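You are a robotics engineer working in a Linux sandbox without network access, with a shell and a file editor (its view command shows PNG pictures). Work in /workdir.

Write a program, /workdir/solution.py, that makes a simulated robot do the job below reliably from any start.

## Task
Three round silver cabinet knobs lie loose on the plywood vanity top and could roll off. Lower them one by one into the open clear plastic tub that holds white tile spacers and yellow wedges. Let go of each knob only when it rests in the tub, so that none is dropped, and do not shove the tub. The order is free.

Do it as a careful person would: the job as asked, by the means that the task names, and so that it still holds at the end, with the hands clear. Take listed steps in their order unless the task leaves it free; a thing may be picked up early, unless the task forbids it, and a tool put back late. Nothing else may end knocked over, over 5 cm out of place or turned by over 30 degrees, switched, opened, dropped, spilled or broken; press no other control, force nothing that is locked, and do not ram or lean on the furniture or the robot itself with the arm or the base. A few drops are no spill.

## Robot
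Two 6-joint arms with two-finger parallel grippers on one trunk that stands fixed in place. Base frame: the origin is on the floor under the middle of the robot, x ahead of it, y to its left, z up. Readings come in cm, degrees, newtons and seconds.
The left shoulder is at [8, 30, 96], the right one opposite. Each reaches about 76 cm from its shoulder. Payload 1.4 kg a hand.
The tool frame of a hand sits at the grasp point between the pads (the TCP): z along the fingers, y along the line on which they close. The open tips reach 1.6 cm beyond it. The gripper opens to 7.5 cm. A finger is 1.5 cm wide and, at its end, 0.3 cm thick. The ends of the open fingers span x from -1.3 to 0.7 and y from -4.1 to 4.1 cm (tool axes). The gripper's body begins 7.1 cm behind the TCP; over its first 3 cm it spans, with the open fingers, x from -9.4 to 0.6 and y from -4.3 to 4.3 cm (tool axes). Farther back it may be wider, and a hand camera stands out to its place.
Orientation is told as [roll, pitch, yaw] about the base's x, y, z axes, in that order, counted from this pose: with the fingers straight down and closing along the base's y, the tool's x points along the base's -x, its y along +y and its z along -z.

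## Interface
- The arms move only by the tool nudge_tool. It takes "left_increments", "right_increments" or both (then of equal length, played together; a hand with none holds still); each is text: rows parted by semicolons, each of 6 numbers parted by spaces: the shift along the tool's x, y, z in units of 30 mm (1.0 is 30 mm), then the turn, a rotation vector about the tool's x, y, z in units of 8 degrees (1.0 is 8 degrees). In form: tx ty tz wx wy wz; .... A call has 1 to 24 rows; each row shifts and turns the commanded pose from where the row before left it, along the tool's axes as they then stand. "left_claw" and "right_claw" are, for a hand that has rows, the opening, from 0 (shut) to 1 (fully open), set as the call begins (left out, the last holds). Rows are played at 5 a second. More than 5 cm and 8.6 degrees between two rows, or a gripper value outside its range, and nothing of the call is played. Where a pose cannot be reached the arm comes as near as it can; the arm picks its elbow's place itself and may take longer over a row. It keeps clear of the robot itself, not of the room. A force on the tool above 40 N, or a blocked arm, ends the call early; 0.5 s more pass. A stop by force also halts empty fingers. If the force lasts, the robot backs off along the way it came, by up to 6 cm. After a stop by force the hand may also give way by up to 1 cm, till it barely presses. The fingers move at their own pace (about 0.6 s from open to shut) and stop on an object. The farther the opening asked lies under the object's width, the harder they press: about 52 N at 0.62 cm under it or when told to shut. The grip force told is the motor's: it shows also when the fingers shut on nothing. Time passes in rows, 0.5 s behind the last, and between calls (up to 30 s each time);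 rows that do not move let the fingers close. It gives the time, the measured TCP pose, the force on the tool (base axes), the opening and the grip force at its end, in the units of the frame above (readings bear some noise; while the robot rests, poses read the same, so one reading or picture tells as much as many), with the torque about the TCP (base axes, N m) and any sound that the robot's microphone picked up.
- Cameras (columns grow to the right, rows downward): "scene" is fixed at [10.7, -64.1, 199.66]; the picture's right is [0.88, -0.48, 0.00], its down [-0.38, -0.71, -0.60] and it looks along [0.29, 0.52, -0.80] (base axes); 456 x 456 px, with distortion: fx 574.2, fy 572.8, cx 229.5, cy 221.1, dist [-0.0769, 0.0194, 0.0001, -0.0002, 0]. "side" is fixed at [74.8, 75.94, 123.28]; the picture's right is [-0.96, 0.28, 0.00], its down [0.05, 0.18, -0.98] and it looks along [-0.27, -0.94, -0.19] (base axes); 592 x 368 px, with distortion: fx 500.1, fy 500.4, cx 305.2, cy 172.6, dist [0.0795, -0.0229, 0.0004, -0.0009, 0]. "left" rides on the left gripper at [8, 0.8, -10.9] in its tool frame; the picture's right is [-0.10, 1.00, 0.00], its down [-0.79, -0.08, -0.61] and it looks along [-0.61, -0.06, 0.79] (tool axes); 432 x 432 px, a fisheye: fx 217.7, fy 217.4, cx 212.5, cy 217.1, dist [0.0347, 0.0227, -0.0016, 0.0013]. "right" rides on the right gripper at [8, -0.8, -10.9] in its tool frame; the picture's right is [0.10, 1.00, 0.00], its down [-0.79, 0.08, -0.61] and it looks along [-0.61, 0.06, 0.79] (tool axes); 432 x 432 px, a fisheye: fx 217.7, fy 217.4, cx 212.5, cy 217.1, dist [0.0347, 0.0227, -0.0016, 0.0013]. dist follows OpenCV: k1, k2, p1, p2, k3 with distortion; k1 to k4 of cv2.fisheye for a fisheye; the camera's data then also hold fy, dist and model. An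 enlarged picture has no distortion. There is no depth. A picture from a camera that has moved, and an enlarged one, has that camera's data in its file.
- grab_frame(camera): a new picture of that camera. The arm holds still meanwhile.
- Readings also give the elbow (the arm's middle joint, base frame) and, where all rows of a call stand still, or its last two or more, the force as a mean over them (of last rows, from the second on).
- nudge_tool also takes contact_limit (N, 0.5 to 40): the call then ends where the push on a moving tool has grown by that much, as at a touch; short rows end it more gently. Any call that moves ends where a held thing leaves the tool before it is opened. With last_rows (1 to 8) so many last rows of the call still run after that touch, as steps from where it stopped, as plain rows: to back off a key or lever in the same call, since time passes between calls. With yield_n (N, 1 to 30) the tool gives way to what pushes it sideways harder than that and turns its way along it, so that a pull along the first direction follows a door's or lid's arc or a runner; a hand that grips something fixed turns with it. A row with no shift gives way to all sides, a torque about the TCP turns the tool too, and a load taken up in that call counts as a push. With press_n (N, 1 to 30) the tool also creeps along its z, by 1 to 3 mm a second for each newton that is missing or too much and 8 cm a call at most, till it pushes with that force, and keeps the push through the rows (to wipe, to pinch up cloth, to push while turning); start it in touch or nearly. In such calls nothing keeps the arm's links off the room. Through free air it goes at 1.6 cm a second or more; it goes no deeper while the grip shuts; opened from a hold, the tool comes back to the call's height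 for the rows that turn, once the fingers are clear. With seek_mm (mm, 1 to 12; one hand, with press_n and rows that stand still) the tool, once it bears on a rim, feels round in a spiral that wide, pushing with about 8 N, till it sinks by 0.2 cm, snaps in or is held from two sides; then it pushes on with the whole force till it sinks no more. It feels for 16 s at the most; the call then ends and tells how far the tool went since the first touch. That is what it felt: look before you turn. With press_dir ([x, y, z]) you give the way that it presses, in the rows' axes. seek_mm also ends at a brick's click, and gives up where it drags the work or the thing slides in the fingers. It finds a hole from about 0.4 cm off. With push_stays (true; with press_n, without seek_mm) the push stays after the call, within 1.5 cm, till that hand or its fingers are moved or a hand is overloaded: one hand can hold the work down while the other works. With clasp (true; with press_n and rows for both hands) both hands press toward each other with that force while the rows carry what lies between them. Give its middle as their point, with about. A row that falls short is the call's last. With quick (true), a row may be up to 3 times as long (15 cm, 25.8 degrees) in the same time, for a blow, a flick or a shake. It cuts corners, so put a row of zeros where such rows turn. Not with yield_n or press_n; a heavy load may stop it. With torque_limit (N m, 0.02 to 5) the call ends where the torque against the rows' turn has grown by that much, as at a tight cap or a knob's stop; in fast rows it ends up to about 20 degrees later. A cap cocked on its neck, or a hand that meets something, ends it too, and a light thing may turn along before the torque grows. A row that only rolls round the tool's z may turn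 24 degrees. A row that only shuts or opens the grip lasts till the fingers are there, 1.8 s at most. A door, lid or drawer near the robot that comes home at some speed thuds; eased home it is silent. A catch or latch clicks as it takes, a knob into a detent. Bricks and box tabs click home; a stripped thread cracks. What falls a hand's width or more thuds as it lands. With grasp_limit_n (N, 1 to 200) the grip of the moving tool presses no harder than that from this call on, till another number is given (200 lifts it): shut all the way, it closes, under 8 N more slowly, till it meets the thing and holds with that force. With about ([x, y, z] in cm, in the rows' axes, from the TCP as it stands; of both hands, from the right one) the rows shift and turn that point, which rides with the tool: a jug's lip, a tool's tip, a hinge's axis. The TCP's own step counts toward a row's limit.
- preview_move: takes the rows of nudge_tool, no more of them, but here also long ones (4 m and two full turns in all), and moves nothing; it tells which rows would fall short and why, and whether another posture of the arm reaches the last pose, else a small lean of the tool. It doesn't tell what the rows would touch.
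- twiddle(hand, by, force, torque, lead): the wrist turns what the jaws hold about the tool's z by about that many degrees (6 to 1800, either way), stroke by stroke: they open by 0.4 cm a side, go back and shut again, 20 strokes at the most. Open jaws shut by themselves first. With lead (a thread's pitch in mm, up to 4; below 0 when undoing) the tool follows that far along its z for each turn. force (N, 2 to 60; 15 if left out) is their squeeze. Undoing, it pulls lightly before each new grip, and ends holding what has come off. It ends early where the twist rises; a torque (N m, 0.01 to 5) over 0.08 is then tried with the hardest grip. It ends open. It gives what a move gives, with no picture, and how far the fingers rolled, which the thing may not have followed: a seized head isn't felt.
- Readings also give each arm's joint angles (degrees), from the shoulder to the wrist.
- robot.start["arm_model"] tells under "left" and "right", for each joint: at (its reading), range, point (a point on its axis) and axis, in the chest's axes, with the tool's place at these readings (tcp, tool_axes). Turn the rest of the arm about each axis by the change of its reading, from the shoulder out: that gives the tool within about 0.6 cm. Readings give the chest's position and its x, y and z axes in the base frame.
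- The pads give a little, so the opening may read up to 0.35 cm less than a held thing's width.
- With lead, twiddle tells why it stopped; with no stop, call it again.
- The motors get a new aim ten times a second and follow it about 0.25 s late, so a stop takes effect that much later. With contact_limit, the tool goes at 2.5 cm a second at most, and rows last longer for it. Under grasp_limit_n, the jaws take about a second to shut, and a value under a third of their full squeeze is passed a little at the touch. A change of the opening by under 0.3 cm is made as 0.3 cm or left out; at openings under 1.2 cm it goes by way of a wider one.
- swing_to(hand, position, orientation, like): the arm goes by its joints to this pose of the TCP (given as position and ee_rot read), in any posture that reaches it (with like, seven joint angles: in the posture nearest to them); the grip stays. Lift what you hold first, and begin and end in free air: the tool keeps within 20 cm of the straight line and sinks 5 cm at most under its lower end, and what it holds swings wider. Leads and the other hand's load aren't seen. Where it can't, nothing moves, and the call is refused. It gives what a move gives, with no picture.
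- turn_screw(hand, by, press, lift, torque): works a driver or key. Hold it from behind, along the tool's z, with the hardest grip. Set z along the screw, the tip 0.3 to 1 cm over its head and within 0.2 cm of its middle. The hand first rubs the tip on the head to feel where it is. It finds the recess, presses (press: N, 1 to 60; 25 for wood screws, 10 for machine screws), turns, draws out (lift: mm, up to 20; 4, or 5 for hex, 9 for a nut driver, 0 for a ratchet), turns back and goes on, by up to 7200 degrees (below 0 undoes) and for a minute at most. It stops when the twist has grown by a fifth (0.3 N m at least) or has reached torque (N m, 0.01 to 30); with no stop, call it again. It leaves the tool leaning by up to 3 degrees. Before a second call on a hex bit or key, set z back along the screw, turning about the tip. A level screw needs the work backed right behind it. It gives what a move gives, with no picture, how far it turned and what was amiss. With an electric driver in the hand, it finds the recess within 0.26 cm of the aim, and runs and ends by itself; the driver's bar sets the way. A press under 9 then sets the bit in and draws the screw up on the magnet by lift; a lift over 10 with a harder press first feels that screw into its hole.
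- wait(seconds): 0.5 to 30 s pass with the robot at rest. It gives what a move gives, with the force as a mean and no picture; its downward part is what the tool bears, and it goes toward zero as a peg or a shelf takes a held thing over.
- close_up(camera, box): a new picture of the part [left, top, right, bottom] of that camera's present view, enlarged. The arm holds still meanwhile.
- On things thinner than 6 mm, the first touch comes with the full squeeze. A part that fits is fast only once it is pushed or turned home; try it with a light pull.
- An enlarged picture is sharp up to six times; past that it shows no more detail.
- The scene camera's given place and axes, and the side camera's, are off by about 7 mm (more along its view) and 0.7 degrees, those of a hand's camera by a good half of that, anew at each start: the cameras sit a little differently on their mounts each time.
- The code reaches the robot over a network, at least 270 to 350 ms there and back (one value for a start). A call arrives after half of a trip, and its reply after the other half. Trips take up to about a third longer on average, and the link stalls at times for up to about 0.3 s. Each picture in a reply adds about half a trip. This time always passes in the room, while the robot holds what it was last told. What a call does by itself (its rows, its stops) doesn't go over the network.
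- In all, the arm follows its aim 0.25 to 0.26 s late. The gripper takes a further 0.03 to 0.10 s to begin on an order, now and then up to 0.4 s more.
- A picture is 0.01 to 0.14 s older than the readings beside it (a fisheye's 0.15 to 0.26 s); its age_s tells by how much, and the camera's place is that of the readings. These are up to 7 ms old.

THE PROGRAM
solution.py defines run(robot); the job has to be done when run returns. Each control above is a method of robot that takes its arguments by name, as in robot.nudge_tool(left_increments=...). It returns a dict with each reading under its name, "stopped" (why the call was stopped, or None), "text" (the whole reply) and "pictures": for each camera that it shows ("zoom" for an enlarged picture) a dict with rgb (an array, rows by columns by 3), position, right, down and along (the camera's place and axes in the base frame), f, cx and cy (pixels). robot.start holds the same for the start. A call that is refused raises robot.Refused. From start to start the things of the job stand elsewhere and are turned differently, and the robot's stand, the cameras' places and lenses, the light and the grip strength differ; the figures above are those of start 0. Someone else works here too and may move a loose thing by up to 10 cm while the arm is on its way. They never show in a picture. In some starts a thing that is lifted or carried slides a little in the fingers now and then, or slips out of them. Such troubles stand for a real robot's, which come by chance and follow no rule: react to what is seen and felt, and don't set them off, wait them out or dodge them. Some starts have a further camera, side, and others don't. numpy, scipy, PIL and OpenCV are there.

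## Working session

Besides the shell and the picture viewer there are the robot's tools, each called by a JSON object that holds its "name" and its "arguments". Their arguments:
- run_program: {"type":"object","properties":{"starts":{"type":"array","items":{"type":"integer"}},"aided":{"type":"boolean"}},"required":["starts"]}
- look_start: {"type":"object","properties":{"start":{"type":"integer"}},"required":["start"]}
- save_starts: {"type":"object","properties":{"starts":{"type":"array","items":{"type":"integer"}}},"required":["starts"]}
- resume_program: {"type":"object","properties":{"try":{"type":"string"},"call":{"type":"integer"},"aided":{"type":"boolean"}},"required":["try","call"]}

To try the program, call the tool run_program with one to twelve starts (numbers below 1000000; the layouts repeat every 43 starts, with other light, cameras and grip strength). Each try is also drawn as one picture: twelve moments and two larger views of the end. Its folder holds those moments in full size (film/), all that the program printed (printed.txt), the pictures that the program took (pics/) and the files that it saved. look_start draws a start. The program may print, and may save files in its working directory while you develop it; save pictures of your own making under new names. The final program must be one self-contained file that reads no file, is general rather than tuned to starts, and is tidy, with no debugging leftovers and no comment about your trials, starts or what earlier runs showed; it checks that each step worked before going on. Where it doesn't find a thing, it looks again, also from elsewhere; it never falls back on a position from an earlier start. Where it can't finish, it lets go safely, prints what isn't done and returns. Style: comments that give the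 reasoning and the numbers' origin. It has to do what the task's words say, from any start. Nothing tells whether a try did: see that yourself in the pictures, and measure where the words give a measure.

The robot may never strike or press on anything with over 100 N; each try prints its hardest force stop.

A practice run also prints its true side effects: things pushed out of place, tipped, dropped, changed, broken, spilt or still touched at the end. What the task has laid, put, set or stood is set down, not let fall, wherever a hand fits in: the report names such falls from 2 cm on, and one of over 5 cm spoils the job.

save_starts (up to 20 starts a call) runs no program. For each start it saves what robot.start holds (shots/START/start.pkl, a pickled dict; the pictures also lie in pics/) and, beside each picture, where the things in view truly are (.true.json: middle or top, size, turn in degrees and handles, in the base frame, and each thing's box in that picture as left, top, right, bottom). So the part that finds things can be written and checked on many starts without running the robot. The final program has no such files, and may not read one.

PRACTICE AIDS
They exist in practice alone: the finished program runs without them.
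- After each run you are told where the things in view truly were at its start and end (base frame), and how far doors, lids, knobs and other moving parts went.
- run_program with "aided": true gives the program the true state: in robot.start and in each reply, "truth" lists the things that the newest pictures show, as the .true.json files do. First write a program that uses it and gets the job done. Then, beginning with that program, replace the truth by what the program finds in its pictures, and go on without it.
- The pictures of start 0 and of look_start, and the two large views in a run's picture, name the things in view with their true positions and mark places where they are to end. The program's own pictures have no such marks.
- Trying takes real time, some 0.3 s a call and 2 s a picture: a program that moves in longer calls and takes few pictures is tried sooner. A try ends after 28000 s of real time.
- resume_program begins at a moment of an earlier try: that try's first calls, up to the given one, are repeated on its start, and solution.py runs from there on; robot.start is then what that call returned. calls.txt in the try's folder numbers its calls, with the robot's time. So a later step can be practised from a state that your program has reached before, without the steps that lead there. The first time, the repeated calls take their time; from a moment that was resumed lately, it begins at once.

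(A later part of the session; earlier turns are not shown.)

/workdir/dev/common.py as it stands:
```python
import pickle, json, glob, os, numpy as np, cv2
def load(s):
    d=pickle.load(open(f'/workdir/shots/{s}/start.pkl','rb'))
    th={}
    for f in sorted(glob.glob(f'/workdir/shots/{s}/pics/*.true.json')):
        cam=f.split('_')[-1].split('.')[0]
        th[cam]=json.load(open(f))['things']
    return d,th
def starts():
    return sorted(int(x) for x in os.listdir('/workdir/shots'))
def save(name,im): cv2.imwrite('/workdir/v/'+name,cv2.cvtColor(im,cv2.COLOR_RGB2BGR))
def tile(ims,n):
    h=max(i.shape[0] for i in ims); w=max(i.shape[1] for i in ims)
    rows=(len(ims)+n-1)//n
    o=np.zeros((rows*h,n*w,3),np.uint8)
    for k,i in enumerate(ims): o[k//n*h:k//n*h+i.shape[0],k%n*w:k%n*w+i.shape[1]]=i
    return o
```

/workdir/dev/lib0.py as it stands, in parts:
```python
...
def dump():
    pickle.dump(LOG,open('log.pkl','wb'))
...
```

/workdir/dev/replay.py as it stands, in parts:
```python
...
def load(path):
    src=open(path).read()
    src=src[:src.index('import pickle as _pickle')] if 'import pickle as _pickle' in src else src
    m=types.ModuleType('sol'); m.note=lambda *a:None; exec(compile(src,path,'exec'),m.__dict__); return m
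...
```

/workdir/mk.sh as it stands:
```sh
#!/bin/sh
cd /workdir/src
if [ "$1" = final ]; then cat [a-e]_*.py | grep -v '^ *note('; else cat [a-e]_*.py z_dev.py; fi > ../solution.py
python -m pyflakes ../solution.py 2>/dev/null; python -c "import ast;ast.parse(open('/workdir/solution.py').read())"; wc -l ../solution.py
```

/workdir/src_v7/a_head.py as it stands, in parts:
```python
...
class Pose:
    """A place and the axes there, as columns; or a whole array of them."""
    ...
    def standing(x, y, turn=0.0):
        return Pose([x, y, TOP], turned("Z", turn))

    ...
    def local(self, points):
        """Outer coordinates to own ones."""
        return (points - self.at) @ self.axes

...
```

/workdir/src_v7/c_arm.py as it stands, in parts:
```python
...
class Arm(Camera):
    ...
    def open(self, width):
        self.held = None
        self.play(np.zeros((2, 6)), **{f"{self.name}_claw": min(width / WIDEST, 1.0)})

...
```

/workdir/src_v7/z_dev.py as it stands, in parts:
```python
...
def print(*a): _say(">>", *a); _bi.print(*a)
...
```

View /workdir/v/a.png

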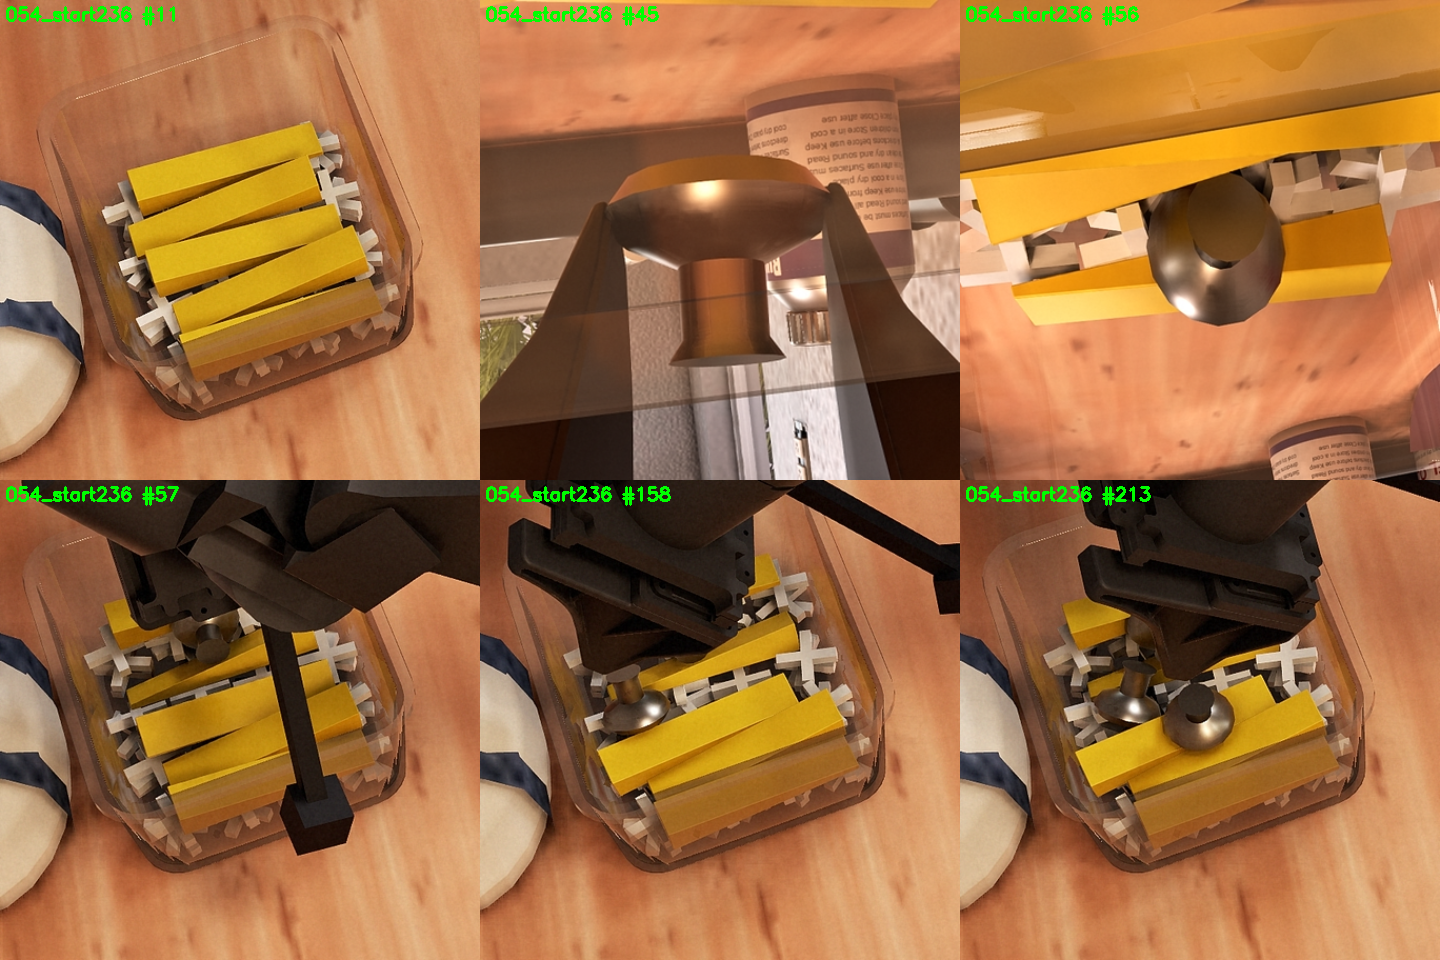

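```bash
cd /workdir && cat dev/c2.py; grep -n "def unsteadiness" -B3 -A32 src/d_plan.py; grep -n "def plan_drops" -A50 src/d_plan.py; grep -n "WEDGE\|SPOTS" src/*.py | head -40
```

```text
"""every logged release: true spot, tilt, outcome"""
import sys; sys.path.insert(0,'/workdir/dev')
from lib import *
rows=[]
for d in sorted(glob.glob('/workdir/runs/0*')):
    if int(os.path.basename(d)[:3])<20 or not os.path.exists(d+'/log.pkl'): continue
    try: L=pickle.load(open(d+'/log.pkl','rb'))
    except Exception: continue
    P=None; heldk=None; before={}; drop=None; pend=None; knobs=[]; out=[]; wt=0; st=0; lower=None
    for e in L:
        if e[0]=='note':
            if e[1]=='drop': drop=e[2][0]
            if e[1]=='lower': lower=e[2]
            if e[1]=='stowed' and P is not None: pend=dict(drop=drop,held=heldk,gap=lower[2])
            if e[1]=='look' and pend:
                pend['after']=knobs; pend['wt']=wt; pend['st']=st; out.append(pend); pend=None
            continue
        T=e[-1].get('truth') or []
        tt=[t for t in T if 'tub' in t['name']]
        if tt: P=Pose.standing(*tt[0]['centre'][:2],tt[0]['yaw'])
        if P is None or not e[-1].get('pictures'): continue
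        K=[(P.local(np.array(t['centre'])),t['tilt']) for t in T if 'knob' in t['name']]
        K=[k for k in K if np.all(np.abs(k[0][:2])<7)]
        hi=[k for k in K if k[0][2]>5.2]
        if hi: heldk=hi[0]
        if e[1].get('camera')=='scene' and len(K): knobs=K
        W=[t['tilt'] for t in T if 'wedge' in t['name']]; S=[t['tilt'] for t in T if 'spacer' in t['name']]
        if W: wt=max(wt,max(W))
        if S: st=max(st,max(S))
    if out:
        print(os.path.basename(d),'end wedge %d spacer %d'%(wt,st),' '.join('[%.1f %.1f %.1f]%d'%(*k[0],k[1]) for k in knobs))
        print('      ',' | '.join('plan %.1f %.1f true %.1f %.1f t%d gap %.1f w%d s%d'%(*o['drop'][:2],*o['held'][0][:2],o['held'][1],o['gap'],o['wt'],o['st']) for o in out if o['held'] is not None))
        rows.append((d,out,knobs,wt,st))
pickle.dump(rows,open('/workdir/dev/c2.pkl','wb'))
165-    return fill_height(spots[..., None, :] + under).max(axis=-1)
166-
167-
168:def unsteadiness(spots):
169-    """How much a knob would upset the loose wedges, as a cost in cm of clearance.
170-
171-    Neighbours slope opposite ways, so the steps between them grow towards the ends. Over a thin end
172-    a knob pries the neighbours apart. On a thick end it stands flat, if it keeps off the edge; but
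173-    that of the second wedge has spacers under one side only, and would roll over."""
174-    wedges = Pose.stack(wedge_poses())
175-    nearest = np.abs(spots[:, 1:2] - wedges.at[:, 1]).argmin(axis=1)
176-    along, across, _ = np.einsum("ni,nij->jn", spots - wedges.at[nearest], wedges.axes[nearest])
177-    return 0.35 * along**2 * ((along < 0) | (np.abs(across) > 0.5) | (nearest == 1))
178-
179-
180-# Spots on the wedges where a knob may be set down, in the tub's frame.
181-SPOTS = np.stack(combinations(np.arange(-3.75, 3.8, 0.75), np.arange(-4.8, 4.9, 0.8), [0.0]), axis=-1)
182-SPOTS[:, 2] = support_height(SPOTS)
183-
184-
185-def plan_drops(arm, room, held, spots):
186-    """For each of the spots, the best way to set down a knob that is held so."""
187-    turn, tilt = combinations(np.arange(-50, 51, 10), np.arange(25, 68, 1.5))
188-    axes = aimed(bearing(room.tub.at - arm.linkage.base) + turn, tilt)
189-    knobs = Pose(np.zeros((len(axes), 3)), axes) @ held
190-    undersides = np.c_[knobs.place(KNOB_MIDDLE)[:, :2], lowest_point(knobs)]
191-    places = room.tub.place(spots)[:, None] - undersides
192-    hands = Pose(places.reshape(-1, 3), np.tile(axes, (len(spots), 1, 1)))
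193-    lift = np.repeat(TUB_HEIGHT + RIM_HOVER - spots[:, 2], len(axes))
194-    hovers, gaps = rate_descents(arm, room, hands, lift, hand_balls(RELEASE_OPENING, held))
195-    # A knob that lands on an edge sinks flat when it is let go: the less of that, the better.
196-    slant = np.abs(np.degrees(np.arccos(np.clip(knobs.axes[:, 2, 2, None], -1, 1))) - KNOB_SLANTS).min(axis=1)
197-    # The last 1.5 cm of the arm's reach are the least steady.
198-    gaps -= 0.2 * np.clip(1.5 - arm.linkage.solve(arm.as_read(hands))[1], 0, 1)
199-    scores = gaps.reshape(len(spots), -1) - 0.003 * np.abs(turn) - 0.015 * slant - unsteadiness(spots)[:, None]
200-    for knob in room.stowed:
185:def plan_drops(arm, room, held, spots):
186-    """For each of the spots, the best way to set down a knob that is held so."""
187-    turn, tilt = combinations(np.arange(-50, 51, 10), np.arange(25, 68, 1.5))
188-    axes = aimed(bearing(room.tub.at - arm.linkage.base) + turn, tilt)
189-    knobs = Pose(np.zeros((len(axes), 3)), axes) @ held
190-    undersides = np.c_[knobs.place(KNOB_MIDDLE)[:, :2], lowest_point(knobs)]
191-    places = room.tub.place(spots)[:, None] - undersides
192-    hands = Pose(places.reshape(-1, 3), np.tile(axes, (len(spots), 1, 1)))
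193-    lift = np.repeat(TUB_HEIGHT + RIM_HOVER - spots[:, 2], len(axes))
194-    hovers, gaps = rate_descents(arm, room, hands, lift, hand_balls(RELEASE_OPENING, held))
195-    # A knob that lands on an edge sinks flat when it is let go: the less of that, the better.
196-    slant = np.abs(np.degrees(np.arccos(np.clip(knobs.axes[:, 2, 2, None], -1, 1))) - KNOB_SLANTS).min(axis=1)
197-    # The last 1.5 cm of the arm's reach are the least steady.
198-    gaps -= 0.2 * np.clip(1.5 - arm.linkage.solve(arm.as_read(hands))[1], 0, 1)
199-    scores = gaps.reshape(len(spots), -1) - 0.003 * np.abs(turn) - 0.015 * slant - unsteadiness(spots)[:, None]
200-    for knob in room.stowed:
201-        scores -= crowding(spots, knob.place(KNOB_MIDDLE))[:, None]
202-    best = np.arange(len(spots)) * len(axes) + scores.argmax(axis=1)
203-    return Plan(hands[best], hovers[best], scores.max(axis=1))
204-
205-
206-def crowding(one, other):
207-    return 1.5 * np.maximum(KNOB_SPACING - np.linalg.norm((one - other)[..., :2], axis=-1), 0)
208-
209-
210-def allot(ratings):
211-    """One of the SPOTS for each knob, given how each rates them, such that the worst off does best."""
212-    choices = combinations(*[np.argsort(-rating)[:60] for rating in ratings])
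213-    scores = np.array([np.maximum(rating[spots], -9) for rating, spots in zip(ratings, choices)])
214-    worth = scores.min(axis=0) + 0.3 * scores.mean(axis=0)
215-    for one, other in itertools.combinations(choices, 2):
216-        worth -= crowding(SPOTS[one], SPOTS[other])
217-    return [spots[worth.argmax()] for spots in choices]
218-
219-
220-def plan_route(arm, room, goal):
221-    """Straight legs from the hand to the goal, by way of the gate or of poses above and behind the two."""
222-    start, shape = arm.hand, hand_balls(arm.width, arm.held)
223-    ends = Pose.stack([start, goal])
224-    lift, back, side, end = combinations([0, 2, 5, 9, 15], [0, 5, 10, 16, 22], [-6, 0, 6], [0, 1])
225-    outward = unit((ends.at - arm.linkage.base) * [1, 1, 0])[end]
226-    lift = lift + ends.at[:, 2].max() - ends.at[end, 2]
227-    shifts = np.outer(lift, UP) - back[:, None] * outward + side[:, None] * np.cross(UP, outward)
228-    behind = Pose.stack([arm.gate, *ends[end].moved(shifts)])
229-    # Lifting by the shoulder alone takes no more reach than the end itself, however little that has to spare.
230-    lift, end = combinations([3, 6, 9, 12, 16, 22], [0, 1])
231-    above = arm.linkage.raised(ends[end], lift)
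232-    vias = Pose.stack([*behind[arm.reaches(behind)], *above[arm.reaches(above, -1)]])
233-    usable = room.clearance(arm, vias, shape) > 1
234-    if arm.held is not None:  # a knob is not carried out over the floor
235-        usable &= vias.at[:, 0] > ends.at[:, 0].min() - 1
src/a_head.py:47:WEDGE_HALF = np.array([4.5, 0.95])
src/a_head.py:48:WEDGE_ENDS = (0.25, 1.4)  # thickness at the thin and at the thick end
src/a_head.py:49:WEDGES = ((-0.45, -4.82, 0), (0.37, -2.4, 178), (0.0, 0.0, -2), (-0.37, 2.4, 180), (-0.25, 4.8, 1))  # x, y, turn
src/b_vision.py:278:    return [Pose([x, y, SPACER_TOP], turned("Z", turn)) for x, y, turn in WEDGES]
src/b_vision.py:282:    return np.interp(x, [-WEDGE_HALF[0], WEDGE_HALF[0]], WEDGE_ENDS)
src/b_vision.py:290:        height += np.all(np.abs(local[..., :2]) < WEDGE_HALF, axis=-1) * wedge_thickness(local[..., 0])
src/b_vision.py:317:        stripes = np.abs((xy[..., 1] + 1.2) % 2.4 - 1.2) < WEDGE_HALF[1]
src/b_vision.py:323:        slope = (WEDGE_ENDS[1] - WEDGE_ENDS[0]) / (2 * WEDGE_HALF[0])
src/b_vision.py:325:        levels = np.r_[np.repeat(WEDGE_HALF, 2), 0, np.mean(WEDGE_ENDS)]
src/b_vision.py:334:        top = np.array([(-1, -1), (1, -1), (1, 1), (-1, 1)]) * WEDGE_HALF
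src/d_plan.py:181:SPOTS = np.stack(combinations(np.arange(-3.75, 3.8, 0.75), np.arange(-4.8, 4.9, 0.8), [0.0]), axis=-1)
src/d_plan.py:182:SPOTS[:, 2] = support_height(SPOTS)
src/d_plan.py:211:    """One of the SPOTS for each knob, given how each rates them, such that the worst off does best."""
src/d_plan.py:216:        worth -= crowding(SPOTS[one], SPOTS[other])
src/e_job.py:217:        drops = {arm: plan_drops(arm, self.room, held, SPOTS).score for arm in self.arms}
src/e_job.py:245:            reach = np.linalg.norm(self.room.tub.place(SPOTS[spot]) - arm.linkage.base)
src/e_job.py:246:            note("task", knob, arm.name, push and push.strokes, SPOTS[spot], tries, reach)
src/e_job.py:447:        rating = plan_drops(arm, self.room, arm.held, SPOTS).score
src/e_job.py:449:            rating = rating - 0.15 * crowding(SPOTS, spot)
src/e_job.py:452:            reach = np.linalg.norm(self.room.tub.place(SPOTS) - arm.linkage.base, axis=1)
src/e_job.py:456:        return SPOTS[allot([rating] + others[: KNOB_COUNT - 1])[0]]
src/e_job.py:460:        near = SPOTS[np.linalg.norm((SPOTS - spot)[:, :2], axis=1) < 1.1]
```

```bash
cd /workdir && cat > dev/c6.py <<'E'
"""every logged release (runs >= 030): true spot in the tub frame, heading in the tub frame, how far it sank, wedge shift"""
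import sys; sys.path.insert(0,'/workdir/dev')
from lib import *
rows=[]
for d in sorted(glob.glob('/workdir/runs/0*')):
    if int(os.path.basename(d)[:3])<30 or not os.path.exists(d+'/log.pkl'): continue
    try: L=pickle.load(open(d+'/log.pkl','rb'))
    except Exception: continue
    P=None; heldk=None; drop=None; pend=None; lowers=[]; n=0; scq=None; last=None
    for e in L:
        if e[0]=='note':
            if e[1]=='drop': drop=e[2]; lowers=[]
            if e[1]=='lower': lowers.append(e[2])
            if e[1]=='stowed' and P is not None and heldk is not None and lowers:
                pend=dict(run=os.path.basename(d),n=n,plan=drop[0],hand=drop[1],held=heldk,lowers=lowers,P=P); n+=1
            if e[1]=='look' and pend:
                pend['after']=last; rows.append(pend); pend=None
            if e[1]=='tub' and rows and rows[-1]['run']==os.path.basename(d) and 'q' not in rows[-1] and e[2][0]=='scene': rows[-1]['q']=e[2][2]
            continue
        T=e[-1].get('truth') or []
        tt=[t for t in T if 'tub' in t['name']]
        if tt: P=Pose.standing(*tt[0]['centre'][:2],tt[0]['yaw'])
        if P is None or not e[-1].get('pictures'): continue
        K=[(P.local(np.array(t['centre'])),t['tilt']) for t in T if 'knob' in t['name']]
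        K=[k for k in K if np.all(np.abs(k[0][:2])<7)]
        hi=[k for k in K if k[0][2]>5.2]
        if hi: heldk=hi[0]
        if pend is not None or True:
            if K and heldk is not None and not hi:
                last=min(K,key=lambda k:np.linalg.norm((k[0]-heldk[0])[:2]))
out=[]
for r in rows:
    h=r['hand']; 
    try: z=r['P'].axes.T@h.axes[:,2]
    except Exception: continue
    head=np.degrees(np.arctan2(z[1],z[0]))
    a=r['after']
    out.append((r['run'],r['n'],r['plan'][0],r['plan'][1],r['held'][0][0],r['held'][0][1],r['held'][1],head,a[0][2],a[1],r['lowers'][-1][2],r['lowers'][-1][3],r.get('q',np.nan)))
pickle.dump(out,open('/workdir/dev/c6.pkl','wb'))
print(len(out))
for o in out:
    if o[8]<3.55 or o[9]>30 or o[12]<0.3: print('%s %d plan %.1f %.1f true %.1f %.1f t%d head %4d -> z %.1f t%d gap %.2f creep %.2f q %.2f'%o)
E
OMP_NUM_THREADS=1 python dev/c6.py
```

```text
0
```

```bash
cd /workdir && cat src/z_dev.py; python - <<'E'
import sys; sys.path.insert(0,'/workdir/dev')
from lib import *
L=pickle.load(open('/workdir/runs/054_start236/log.pkl','rb'))
for e in L:
    if e[0]=='note' and e[1] in('drop','lower','tub','stowed'): print(e[1],[type(x).__name__ for x in e[2]],e[2][:2])
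E
```

```text
import pickle as _pickle, traceback as _tb, time as _time, builtins as _bi
np.set_printoptions(precision=2, suppress=True, linewidth=200)
_LOG = []
_TXT = open("notes.txt", "w")
def _say(*a): _bi.print(*a, file=_TXT, flush=True)
def print(*a): _say(">>", *a); _bi.print(*a)
def _fmt(a):
    if isinstance(a, Pose):
        z = a.axes[:, 2]
        if z[2] > 0.9: return "<%s yaw%.0f ax%s>" % (a.at, bearing(a.axes[:, 0]), np.degrees(z[:2]).round(1))
        return "<%s h%.0f t%.1f>" % (a.at, bearing(z), math.degrees(math.acos(np.clip(-z[2], -1, 1))))
    if isinstance(a, (float, np.floating)): return "%.2f" % a
    return str(a)
def note(*args):
    _LOG.append(("note", args[0], [(a.at.copy(), a.axes.copy()) if isinstance(a, Pose) else a for a in args[1:]]))
    _say("   ", *map(_fmt, args))
class _Spy:
    def __init__(self, robot):
        self._r, self.start, self.Refused, self.n = robot, robot.start, robot.Refused, 0
        _LOG.append(("start", {}, robot.start))
    def __getattr__(self, name):
        def call(**kw):
            r = getattr(self._r, name)(**kw); self.n += 1
            _LOG.append((name, kw, r))
            if r.get("pictures") and "truth" in r:
                _say("#%d" % self.n, kw.get("camera"), [(t["name"][:3], t["centre"], t.get("tilt") if "knob" in t["name"] else t.get("yaw")) for t in r["truth"] if "knob" in t["name"] or "tub" in t["name"]])
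            elif r.get("pictures"): _say("#%d" % self.n, kw.get("camera"))
            odd = [l for l in r["text"].split("\n") if not l.startswith(("left_", "right_", "chest", "clock", "left joints allow", "right joints allow")) and l.strip()]
            if name == "nudge_tool" and (odd or r.get("stopped")): _say("#%d" % self.n, "TEXT", r.get("clock"), r.get("stopped"), odd)
            return r
        return call
_run = run
def run(robot):
    try: _run(_Spy(robot))
    except Exception: print("CRASH", _tb.format_exc())
    finally: _pickle.dump(_LOG, open("log.pkl", "wb"))
tub ['str', 'tuple', 'float64'] ['scene', (array([57.63,  1.88, 89.6 ]), array([[ 0.99, -0.14,  0.  ],
       [ 0.14,  0.99,  0.  ],
       [ 0.  ,  0.  ,  1.  ]]))]
drop ['ndarray', 'tuple', 'tuple', 'float64'] [array([ 0.  , -2.4 ,  2.97]), (array([57.99, -0.54, 92.9 ]), array([[-0.13,  0.98,  0.15],
       [ 0.62,  0.2 , -0.76],
       [-0.77,  0.  , -0.64]]))]
drop ['ndarray', 'tuple', 'tuple', 'float64'] [array([ 0.  , -2.4 ,  2.97]), (array([57.9 , -0.59, 92.94]), array([[-0.12,  0.98,  0.16],
       [ 0.6 ,  0.2 , -0.77],
       [-0.79,  0.  , -0.62]]))]
drop ['ndarray', 'tuple', 'tuple', 'float64'] [array([ 0.  , -2.4 ,  2.97]), (array([57.9 , -0.59, 92.94]), array([[-0.12,  0.98,  0.16],
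       [ 0.6 ,  0.2 , -0.77],
       [-0.79,  0.  , -0.62]]))]
lower ['ndarray', 'ndarray', 'float64', 'float64'] [array([57.82, -0.6 , 95.96]), array([ 0.01, -0.4 , -0.28])]
lower ['ndarray', 'ndarray', 'float64', 'float64'] [array([57.76, -0.81, 95.34]), array([ 0.06, -0.18, -0.64])]
lower ['ndarray', 'ndarray', 'float64', 'float64'] [array([57.66, -0.79, 94.39]), array([ 0.13, -0.19, -0.47])]
lower ['ndarray', 'ndarray', 'float64', 'float64'] [array([57.67, -0.73, 93.87]), array([ 0.1 , -0.25, -0.43])]
lower ['ndarray', 'ndarray', 'float64', 'float64'] [array([57.74, -0.81, 93.87]), array([ 0.01, -0.16, -0.73])]
lower ['ndarray', 'ndarray', 'float64', 'float64'] [array([57.63, -0.8 , 93.08]), array([ 0.11, -0.16, -0.24])]
lower ['ndarray', 'ndarray', 'float64', 'float64'] [array([57.68, -0.79, 93.12]), array([ 0.05, -0.17, -0.48])]
lower ['ndarray', 'ndarray', 'float64', 'float64'] [array([57.88, -0.96, 93.02]), array([-0.16,  0.01, -0.58])]
stowed ['tuple', 'tuple', 'float'] [(array([57.9 , -1.06, 92.85]), array([[ 0.56,  0.83, -0.05],
       [-0.81,  0.56,  0.16],
       [ 0.16, -0.05,  0.99]])), (array([57.9 , -0.88, 93.03]), array([[-0.18,  0.85,  0.5 ],
       [ 0.31,  0.53, -0.79],
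       [-0.93,  0.01, -0.36]]))]
tub ['str', 'tuple', 'float64'] ['scene', (array([57.86,  0.88, 89.6 ]), array([[ 0.99, -0.17,  0.  ],
       [ 0.17,  0.99,  0.  ],
       [ 0.  ,  0.  ,  1.  ]]))]
drop ['ndarray', 'tuple', 'tuple', 'float64'] [array([ 3.  , -0.  ,  3.29]), (array([60.64,  2.19, 93.09]), array([[-0.71,  0.15,  0.69],
       [ 0.11,  0.99, -0.1 ],
       [-0.7 , -0.  , -0.71]]))]
drop ['ndarray', 'tuple', 'tuple', 'float64'] [array([ 3.  , -0.  ,  3.29]), (array([60.73,  2.18, 93.1 ]), array([[-0.71,  0.15,  0.69],
       [ 0.11,  0.99, -0.1 ],
       [-0.7 , -0.  , -0.71]]))]
drop ['ndarray', 'tuple', 'tuple', 'float64'] [array([ 3.  , -0.  ,  3.29]), (array([60.73,  2.18, 93.1 ]), array([[-0.71,  0.15,  0.69],
       [ 0.11,  0.99, -0.1 ],
       [-0.7 , -0.  , -0.71]]))]
lower ['ndarray', 'ndarray', 'float64', 'float64'] [array([60.72,  2.17, 96.13]), array([ 0.25,  0.21, -0.4 ])]
lower ['ndarray', 'ndarray', 'float64', 'float64'] [array([60.76,  2.25, 95.19]), array([ 0.19,  0.14, -0.45])]
lower ['ndarray', 'ndarray', 'float64', 'float64'] [array([60.73,  2.23, 94.46]), array([ 0.19,  0.17, -0.4 ])]
lower ['ndarray', 'ndarray', 'float64', 'float64'] [array([60.74,  2.25, 93.98]), array([ 0.17,  0.16, -0.36])]
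lower ['ndarray', 'ndarray', 'float64', 'float64'] [array([60.75,  2.26, 93.94]), array([ 0.14,  0.16, -0.6 ])]
lower ['ndarray', 'ndarray', 'float64', 'float64'] [array([60.76,  2.28, 93.94]), array([ 0.12,  0.15, -0.87])]
lower ['ndarray', 'ndarray', 'float64', 'float64'] [array([60.85,  2.18, 93.92]), array([ 0.01,  0.25, -1.13])]
lower ['ndarray', 'ndarray', 'float64', 'float64'] [array([60.92,  2.13, 93.89]), array([-0.07,  0.31, -1.36])]
lower ['ndarray', 'ndarray', 'float64', 'float64'] [array([60.97,  2.12, 93.55]), array([-0.13,  0.33, -1.27])]
tub ['str', 'tuple', 'float64'] ['scene', (array([57.87,  0.88, 89.6 ]), array([[ 0.98, -0.17,  0.  ],
       [ 0.17,  0.98,  0.  ],
       [ 0.  ,  0.  ,  1.  ]]))]
drop ['ndarray', 'tuple', 'tuple', 'float64'] [array([0.  , 2.4 , 2.88]), (array([57.42,  4.26, 92.61]), array([[-0.75, -0.2 ,  0.63],
       [-0.15,  0.98,  0.13],
       [-0.64,  0.  , -0.77]]))]
drop ['ndarray', 'tuple', 'tuple', 'float64'] [array([0.  , 2.4 , 2.88]), (array([57.47,  4.27, 92.65]), array([[-0.75, -0.2 ,  0.63],
       [-0.15,  0.98,  0.13],
       [-0.64,  0.  , -0.77]]))]
drop ['ndarray', 'tuple', 'tuple', 'float64'] [array([0.  , 2.4 , 2.88]), (array([57.47,  4.27, 92.65]), array([[-0.75, -0.2 ,  0.63],
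       [-0.15,  0.98,  0.13],
       [-0.64,  0.  , -0.77]]))]
lower ['ndarray', 'ndarray', 'float64', 'float64'] [array([57.44,  4.39, 95.98]), array([ 0.24,  0.08, -0.56])]
lower ['ndarray', 'ndarray', 'float64', 'float64'] [array([57.46,  4.32, 94.91]), array([ 0.18,  0.16, -0.49])]
lower ['ndarray', 'ndarray', 'float64', 'float64'] [array([57.4 ,  4.29, 94.27]), array([ 0.22,  0.21, -0.58])]
lower ['ndarray', 'ndarray', 'float64', 'float64'] [array([57.38,  4.39, 93.5 ]), array([ 0.21,  0.12, -0.34])]
lower ['ndarray', 'ndarray', 'float64', 'float64'] [array([57.43,  4.26, 93.46]), array([ 0.15,  0.27, -0.58])]
lower ['ndarray', 'ndarray', 'float64', 'float64'] [array([57.45,  4.27, 93.44]), array([ 0.11,  0.26, -0.82])]
lower ['ndarray', 'ndarray', 'float64', 'float64'] [array([57.53,  4.29, 93.44]), array([ 0.02,  0.25, -1.07])]
lower ['ndarray', 'ndarray', 'float64', 'float64'] [array([57.7 ,  4.28, 93.37]), array([-0.17,  0.27, -1.26])]
tub ['str', 'tuple', 'float64'] ['scene', (array([57.89,  0.88, 89.6 ]), array([[ 0.99, -0.17,  0.  ],
       [ 0.17,  0.99,  0.  ],
       [ 0.  ,  0.  ,  1.  ]]))]
drop ['ndarray', 'tuple', 'tuple', 'float64'] [array([ 3.  , -0.  ,  3.29]), (array([60.71,  2.15, 93.15]), array([[-0.71,  0.15,  0.69],
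       [ 0.11,  0.99, -0.1 ],
       [-0.7 , -0.  , -0.71]]))]
drop ['ndarray', 'tuple', 'tuple', 'float64'] [array([ 3.  , -0.  ,  3.29]), (array([60.77,  2.15, 93.17]), array([[-0.71,  0.15,  0.69],
       [ 0.11,  0.99, -0.1 ],
       [-0.7 , -0.  , -0.71]]))]
drop ['ndarray', 'tuple', 'tuple', 'float64'] [array([ 3.  , -0.  ,  3.29]), (array([60.77,  2.15, 93.17]), array([[-0.71,  0.15,  0.69],
       [ 0.11,  0.99, -0.1 ],
       [-0.7 , -0.  , -0.71]]))]
lower ['ndarray', 'ndarray', 'float64', 'float64'] [array([60.68,  2.17, 96.22]), array([ 0.37,  0.22, -0.42])]
lower ['ndarray', 'ndarray', 'float64', 'float64'] [array([60.69,  2.22, 95.43]), array([ 0.34,  0.18, -0.62])]
lower ['ndarray', 'ndarray', 'float64', 'float64'] [array([60.69,  2.18, 94.7 ]), array([ 0.32,  0.24, -0.64])]
lower ['ndarray', 'ndarray', 'float64', 'float64'] [array([60.78,  2.1 , 94.29]), array([ 0.2 ,  0.32, -0.72])]
lower ['ndarray', 'ndarray', 'float64', 'float64'] [array([60.78,  2.12, 93.61]), array([ 0.19,  0.31, -0.41])]
lower ['ndarray', 'ndarray', 'float64', 'float64'] [array([60.82,  2.1 , 93.66]), array([ 0.14,  0.34, -0.66])]
lower ['ndarray', 'ndarray', 'float64', 'float64'] [array([60.94,  2.06, 93.54]), array([ 0.01,  0.39, -0.74])]
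stowed ['tuple', 'tuple', 'float'] [(array([60.88,  2.06, 93.38]), array([[ 0.98,  0.16, -0.08],
       [-0.16,  0.99,  0.06],
       [ 0.09, -0.04,  0.99]])), (array([61.08,  2.94, 94.93]), array([[-0.31,  0.51,  0.8 ],
       [ 0.18,  0.86, -0.48],
       [-0.94, -0.  , -0.35]]))]
tub ['str', 'tuple', 'float64'] ['scene', (array([57.89,  0.84, 89.6 ]), array([[ 0.98, -0.18,  0.  ],
       [ 0.18,  0.98,  0.  ],
       [ 0.  ,  0.  ,  1.  ]]))]
drop ['ndarray', 'tuple', 'tuple', 'float64'] [array([0. , 1.6, 2.9]), (array([57.28,  3.48, 92.66]), array([[-0.78, -0.03,  0.62],
       [-0.02,  1.  ,  0.02],
       [-0.62,  0.  , -0.78]]))]
drop ['ndarray', 'tuple', 'tuple', 'float64'] [array([0. , 1.6, 2.9]), (array([57.3 ,  3.47, 92.65]), array([[-0.78, -0.03,  0.62],
       [-0.02,  1.  ,  0.02],
       [-0.62,  0.  , -0.78]]))]
drop ['ndarray', 'tuple', 'tuple', 'float64'] [array([0. , 1.6, 2.9]), (array([57.3 ,  3.47, 92.65]), array([[-0.78, -0.03,  0.62],
       [-0.02,  1.  ,  0.02],
       [-0.62,  0.  , -0.78]]))]
lower ['ndarray', 'ndarray', 'float64', 'float64'] [array([57.26,  3.59, 95.88]), array([ 0.27,  0.13, -0.46])]
lower ['ndarray', 'ndarray', 'float64', 'float64'] [array([57.32,  3.57, 94.88]), array([ 0.2 ,  0.15, -0.46])]
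lower ['ndarray', 'ndarray', 'float64', 'float64'] [array([57.33,  3.53, 94.26]), array([ 0.16,  0.2 , -0.59])]
lower ['ndarray', 'ndarray', 'float64', 'float64'] [array([57.33,  3.56, 93.56]), array([ 0.14,  0.2 , -0.43])]
lower ['ndarray', 'ndarray', 'float64', 'float64'] [array([57.26,  3.56, 93.25]), array([ 0.19,  0.2 , -0.42])]
lower ['ndarray', 'ndarray', 'float64', 'float64'] [array([57.25,  3.51, 93.19]), array([ 0.2 ,  0.25, -0.56])]
lower ['ndarray', 'ndarray', 'float64', 'float64'] [array([57.27,  3.57, 93.02]), array([ 0.16,  0.21, -0.59])]
lower ['ndarray', 'ndarray', 'float64', 'float64'] [array([57.33,  3.56, 93.01]), array([ 0.1 ,  0.23, -0.78])]
lower ['ndarray', 'ndarray', 'float64', 'float64'] [array([57.42,  3.53, 92.93]), array([-0.01,  0.25, -0.9 ])]
lower ['ndarray', 'ndarray', 'float64', 'float64'] [array([57.45,  3.54, 92.94]), array([-0.05,  0.25, -1.11])]
stowed ['tuple', 'tuple', 'float'] [(array([57.59,  3.54, 92.81]), array([[ 0.74, -0.67,  0.01],
       [ 0.67,  0.74,  0.01],
       [-0.02,  0.  ,  1.  ]])), (array([57.48,  3.71, 92.67]), array([[ 1.  ,  0.  , -0.08],
       [ 0.01,  0.99,  0.13],
       [ 0.08, -0.13,  0.99]]))]
tub ['str', 'tuple', 'float64'] ['scene', (array([57.9 ,  0.84, 89.6 ]), array([[ 0.98, -0.18,  0.  ],
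       [ 0.18,  0.98,  0.  ],
       [ 0.  ,  0.  ,  1.  ]]))]
```

```bash
cd /workdir && sed -i "s/try: z=r\['P'\].axes.T@h.axes\[:,2\]/try: z=r['P'].axes.T@h[1][:,2]/" dev/c6.py && OMP_NUM_THREADS=1 python dev/c6.py && python - <<'E'
import pickle,numpy as np
o=pickle.load(open('/workdir/dev/c6.pkl','rb'))
print('--- all near wedge 2 (y in -3.6..-1.2), runs>=036')
for r in o:
    if -3.6<r[5]<-1.2 and int(r[0][:3])>=36: print('%s %d plan %.1f %.1f true %.1f %.1f t%d head %4d -> z %.1f t%d gap %.2f creep %.2f q %.2f'%r)
E
```

```text
237
030_start18 0 plan 0.8 -0.0 true 0.6 -0.3 t112 head  -89 -> z 3.9 t111 gap -0.23 creep 0.24 q 0.47
031_start18 0 plan 1.5 -0.8 true 1.2 -1.2 t108 head  -80 -> z 3.9 t117 gap -0.17 creep 0.35 q 0.46
032_start43 1 plan -1.5 0.8 true -1.7 0.8 t8 head   91 -> z 4.1 t7 gap 0.17 creep 0.26 q 0.15
032_start43 2 plan 2.2 0.8 true 2.2 0.6 t16 head   81 -> z 3.5 t7 gap -0.20 creep 0.28 q 0.15
032_start48 1 plan -3.8 -3.2 true -3.7 -3.1 t20 head -170 -> z 3.7 t16 gap -0.04 creep 0.18 q 0.26
032_start48 2 plan -3.8 3.2 true -3.4 4.0 t19 head  159 -> z 4.4 t7 gap 0.32 creep 0.34 q 0.23
032_start52 1 plan 3.0 0.8 true 3.1 1.0 t9 head   -8 -> z 4.0 t29 gap -0.16 creep 0.24 q 0.23
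032_start52 2 plan 0.8 -1.6 true 1.1 -1.8 t9 head    7 -> z 4.1 t6 gap -0.38 creep 0.23 q 0.18
032_start55 2 plan 2.2 -0.0 true 2.0 -0.2 t5 head  -81 -> z 4.2 t7 gap 0.05 creep 0.16 q 0.29
032_start57 1 plan 0.0 3.2 true 3.2 2.1 t6 head    9 -> z 3.5 t7 gap 0.23 creep 0.18 q 0.42
036_start44 0 plan 2.2 2.4 true 2.2 2.4 t13 head   72 -> z 3.4 t19 gap -0.49 creep 0.48 q 0.43
036_start44 2 plan 0.8 -0.0 true 1.2 0.2 t8 head   89 -> z 2.9 t87 gap 0.29 creep 0.32 q nan
036_start46 1 plan 3.0 -0.0 true 3.0 0.0 t104 head  -21 -> z 4.2 t107 gap -0.35 creep 0.16 q 0.33
036_start50 2 plan 0.0 -0.0 true 0.1 -0.2 t3 head  175 -> z 3.9 t7 gap -0.04 creep 0.25 q 0.25
036_start53 1 plan 3.0 -0.0 true 3.1 -0.3 t111 head   26 -> z 3.8 t103 gap 0.06 creep 0.24 q 0.56
037_start59 1 plan 3.8 -0.0 true 3.9 -0.2 t18 head   17 -> z 4.4 t7 gap -0.03 creep 0.26 q 0.27
037_start59 2 plan 0.8 -1.6 true 0.7 -1.9 t10 head    7 -> z 4.0 t11 gap -0.30 creep 0.24 q 0.24
037_start87 1 plan -2.2 2.4 true -2.9 2.4 t89 head  110 -> z 3.6 t99 gap -0.02 creep 0.15 q 0.43
037_start87 2 plan 0.0 -0.8 true -0.1 -1.1 t3 head   82 -> z 4.2 t10 gap -0.21 creep 0.07 q 0.24
038_start97 1 plan 2.2 0.8 true 2.4 0.5 t3 head   68 -> z 3.0 t110 gap 0.18 creep 0.21 q 0.42
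039_start102 0 plan 0.8 2.4 true 0.9 2.4 t17 head   67 -> z 3.4 t17 gap -0.11 creep 0.20 q 0.33
039_start130 0 plan 0.0 2.4 true 0.1 2.3 t11 head   89 -> z 3.9 t7 gap -0.06 creep 0.17 q 0.27
039_start130 2 plan 3.0 -0.0 true 3.3 0.9 t84 head   74 -> z 3.3 t103 gap 0.15 creep 0.16 q 0.29
039_start99 2 plan -0.8 -0.8 true -0.7 -0.2 t103 head   93 -> z 3.8 t115 gap -0.19 creep 0.07 q 0.50
049_start111 2 plan -3.8 -2.4 true -3.6 -2.1 t14 head -160 -> z 3.4 t14 gap -0.14 creep 0.31 q 0.23
049_start65 1 plan -3.8 -2.4 true -3.3 -2.2 t26 head -162 -> z 2.0 t17 gap 0.02 creep 0.16 q 0.09
049_start65 2 plan 3.0 -0.0 true 3.1 1.5 t10 head  -66 -> z 3.1 t89 gap 0.45 creep 0.23 q 0.08
051_start104 2 plan -1.5 2.4 true -1.4 2.5 t8 head  171 -> z 4.1 t7 gap -0.27 creep 0.26 q 0.28
051_start108 1 plan -0.8 -3.2 true -0.7 -3.1 t23 head  -88 -> z 3.0 t58 gap 0.30 creep 0.33 q 0.12
051_start108 2 plan -2.2 2.4 true -0.9 2.1 t27 head  177 -> z 4.0 t7 gap -0.29 creep 0.08 q 0.13
053_start216 2 plan 3.0 -0.0 true 2.9 -0.2 t9 head   70 -> z 4.3 t7 gap -0.32 creep 0.13 q 0.17
053_start217 1 plan 0.8 -3.2 true 0.5 -3.1 t113 head  -16 -> z 3.8 t102 gap -0.12 creep 0.11 q 0.43
053_start219 2 plan -0.8 -2.4 true -0.6 -2.5 t12 head   90 -> z 4.0 t7 gap -0.12 creep 0.12 q 0.30
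053_start226 1 plan -0.8 3.2 true -0.6 3.2 t7 head  102 -> z 4.1 t5 gap -0.11 creep 0.22 q 0.29
053_start226 2 plan -0.8 -0.8 true -0.8 -0.9 t2 head   90 -> z 4.1 t7 gap 0.07 creep 0.27 q 0.27
054_start234 1 plan 0.0 -0.0 true 0.2 -0.3 t11 head   83 -> z 3.9 t7 gap 0.04 creep 0.12 q 0.23
054_start234 2 plan 0.8 4.0 true 0.7 3.8 t12 head   83 -> z 4.0 t7 gap -0.03 creep 0.15 q 0.22
054_start236 0 plan 0.0 -2.4 true -0.1 -2.4 t10 head  -85 -> z 2.8 t78 gap 0.06 creep 0.24 q 0.29
054_start236 1 plan 3.0 -0.0 true 3.2 0.1 t7 head  -15 -> z 3.7 t29 gap 0.36 creep 0.20 q 0.20
054_start236 2 plan 0.0 1.6 true 0.1 1.8 t2 head   -5 -> z 4.2 t9 gap 0.29 creep 0.21 q 0.18
054_start241 0 plan 3.0 -0.0 true 3.0 -0.1 t102 head  -12 -> z 4.2 t111 gap -0.15 creep 0.08 q 0.66
054_start242 0 plan 3.0 -0.0 true 2.9 0.1 t18 head   -9 -> z 4.3 t7 gap -0.33 creep 0.10 q 0.28
054_start242 1 plan 0.0 2.4 true 0.3 2.2 t5 head   11 -> z 3.9 t7 gap -0.19 creep 0.19 q 0.24
054_start242 2 plan 0.0 -2.4 true 0.2 -2.5 t8 head  -18 -> z 4.0 t7 gap -0.19 creep 0.17 q 0.23
--- all near wedge 2 (y in -3.6..-1.2), runs>=036
036_start45 1 plan 1.5 -3.2 true 1.6 -2.8 t8 head  -19 -> z 4.1 t16 gap -0.38 creep 0.36 q 0.52
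036_start46 0 plan -2.2 -2.4 true -2.4 -2.2 t12 head -109 -> z 4.3 t7 gap -0.18 creep 0.16 q 0.45
036_start47 2 plan -0.8 -2.4 true -0.7 -2.2 t16 head   90 -> z 4.0 t7 gap -0.05 creep 0.38 q 0.37
036_start50 1 plan -2.2 -2.4 true -2.2 -2.4 t15 head -174 -> z 4.0 t20 gap -0.38 creep 0.20 q 0.34
036_start51 2 plan -1.5 -2.4 true -1.7 -2.1 t2 head  -99 -> z 4.2 t7 gap -0.06 creep 0.22 q 0.47
037_start59 2 plan 0.8 -1.6 true 0.7 -1.9 t10 head    7 -> z 4.0 t11 gap -0.30 creep 0.24 q 0.24
037_start60 0 plan -3.0 -2.4 true -2.8 -2.2 t16 head -164 -> z 4.4 t7 gap 0.07 creep 0.37 q 0.62
037_start60 1 plan 0.8 -3.2 true 0.6 -2.9 t6 head  -86 -> z 4.1 t12 gap -0.15 creep 0.09 q 0.62
037_start61 1 plan -2.2 -2.4 true -2.2 -2.1 t6 head -157 -> z 4.3 t7 gap -0.16 creep 0.10 q 0.62
037_start91 1 plan -3.8 -2.4 true -3.6 -2.5 t18 head  178 -> z 4.5 t7 gap 0.16 creep 0.29 q 0.66
038_start97 2 plan -0.8 -1.6 true -1.0 -2.0 t8 head   87 -> z 4.1 t7 gap 0.04 creep 0.40 q 0.44
039_start102 2 plan 0.0 -1.6 true 0.1 -2.4 t7 head    7 -> z 4.0 t7 gap -0.41 creep 0.12 q nan
039_start130 1 plan -0.8 -0.8 true -0.9 -1.2 t5 head   84 -> z 4.1 t7 gap -0.07 creep 0.42 q 0.31
039_start138 0 plan 0.8 -2.4 true 0.6 -2.7 t9 head    0 -> z 3.9 t7 gap -0.11 creep 0.11 q 0.67
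041_start20 1 plan 1.5 -3.2 true 1.4 -3.1 t11 head  -19 -> z 4.1 t12 gap -0.36 creep 0.14 q 0.39
041_start22 0 plan 1.5 -1.6 true 1.4 -1.5 t19 head  -79 -> z 4.1 t9 gap -0.14 creep 0.21 q 0.67
041_start22 1 plan -3.0 -2.4 true -3.0 -2.3 t21 head -154 -> z 4.4 t7 gap 0.05 creep 0.16 q 0.67
041_start25 2 plan -3.8 -2.4 true -3.5 -2.0 t14 head -161 -> z 4.5 t7 gap 0.03 creep 0.16 q 0.65
049_start111 2 plan -3.8 -2.4 true -3.6 -2.1 t14 head -160 -> z 3.4 t14 gap -0.14 creep 0.31 q 0.23
049_start63 1 plan 0.0 -2.4 true -0.1 -2.4 t5 head  -73 -> z 4.0 t7 gap -0.05 creep 0.11 q 0.53
049_start64 2 plan 0.8 -3.2 true 0.7 -3.1 t2 head  -14 -> z 4.1 t9 gap -0.08 creep 0.19 q 0.52
049_start65 0 plan 1.5 -3.2 true 1.3 -3.0 t25 head  -86 -> z 4.1 t11 gap -0.50 creep 0.08 q 0.56
049_start65 1 plan -3.8 -2.4 true -3.3 -2.2 t26 head -162 -> z 2.0 t17 gap 0.02 creep 0.16 q 0.09
049_start66 2 plan 0.0 -1.6 true 0.1 -1.6 t6 head   90 -> z 4.1 t2 gap -0.18 creep 0.32 q 0.56
049_start68 0 plan -3.0 -2.4 true -2.8 -2.5 t18 head -170 -> z 4.0 t23 gap 0.13 creep 0.28 q 0.56
051_start103 1 plan -0.8 -3.2 true -0.9 -3.2 t8 head  -96 -> z 4.1 t7 gap -0.06 creep 0.24 q 0.49
051_start104 0 plan -0.8 -2.4 true -0.9 -2.2 t11 head  -98 -> z 4.1 t7 gap -0.04 creep 0.27 q 0.40
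051_start108 1 plan -0.8 -3.2 true -0.7 -3.1 t23 head  -88 -> z 3.0 t58 gap 0.30 creep 0.33 q 0.12
051_start134 1 plan -0.8 -2.4 true -0.7 -2.4 t10 head  178 -> z 4.1 t7 gap -0.20 creep 0.16 q 0.42
051_start154 1 plan -1.5 -2.4 true -1.6 -2.1 t8 head -169 -> z 4.2 t7 gap -0.16 creep 0.11 q 0.68
051_start93 1 plan -0.8 -2.4 true -0.6 -2.6 t5 head -174 -> z 4.1 t7 gap -0.10 creep 0.10 q 0.69
051_start98 1 plan 0.8 -3.2 true 0.8 -3.1 t16 head  -95 -> z 4.1 t5 gap -0.22 creep 0.09 q 0.52
053_start217 1 plan 0.8 -3.2 true 0.5 -3.1 t113 head  -16 -> z 3.8 t102 gap -0.12 creep 0.11 q 0.43
053_start219 2 plan -0.8 -2.4 true -0.6 -2.5 t12 head   90 -> z 4.0 t7 gap -0.12 creep 0.12 q 0.30
053_start224 1 plan 0.0 -1.6 true -0.1 -1.7 t5 head    6 -> z 4.1 t4 gap -0.05 creep 0.36 q 0.43
053_start228 2 plan 0.8 -2.4 true 0.8 -2.6 t15 head    0 -> z 3.8 t7 gap 0.00 creep 0.15 q 0.48
053_start229 2 plan 0.0 -2.4 true 0.0 -2.7 t2 head  -10 -> z 4.0 t7 gap -0.24 creep 0.24 q 0.62
054_start231 2 plan 0.0 -2.4 true -0.0 -2.5 t12 head   -2 -> z 3.9 t7 gap -0.18 creep 0.25 q 0.45
054_start235 1 plan 0.0 -2.4 true -0.2 -2.4 t7 head  -73 -> z 4.0 t7 gap -0.02 creep 0.15 q 0.39
054_start236 0 plan 0.0 -2.4 true -0.1 -2.4 t10 head  -85 -> z 2.8 t78 gap 0.06 creep 0.24 q 0.29
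054_start237 1 plan 0.0 -3.2 true 0.2 -3.1 t18 head -102 -> z 4.1 t4 gap -0.19 creep 0.10 q 0.57
054_start241 1 plan 0.0 -1.6 true 0.0 -1.9 t2 head   -4 -> z 4.1 t4 gap -0.15 creep 0.20 q 0.63
054_start242 2 plan 0.0 -2.4 true 0.2 -2.5 t8 head  -18 -> z 4.0 t7 gap -0.19 creep 0.17 q 0.23
054_start244 1 plan 0.0 -3.2 true 0.0 -3.0 t13 head -102 -> z 4.1 t3 gap -0.19 creep 0.11 q 0.45
```

```bash
cd /workdir && ./mk.sh final && cmp solution.py final_v7.py && echo same
```

```text
1687 ../solution.py
same
```

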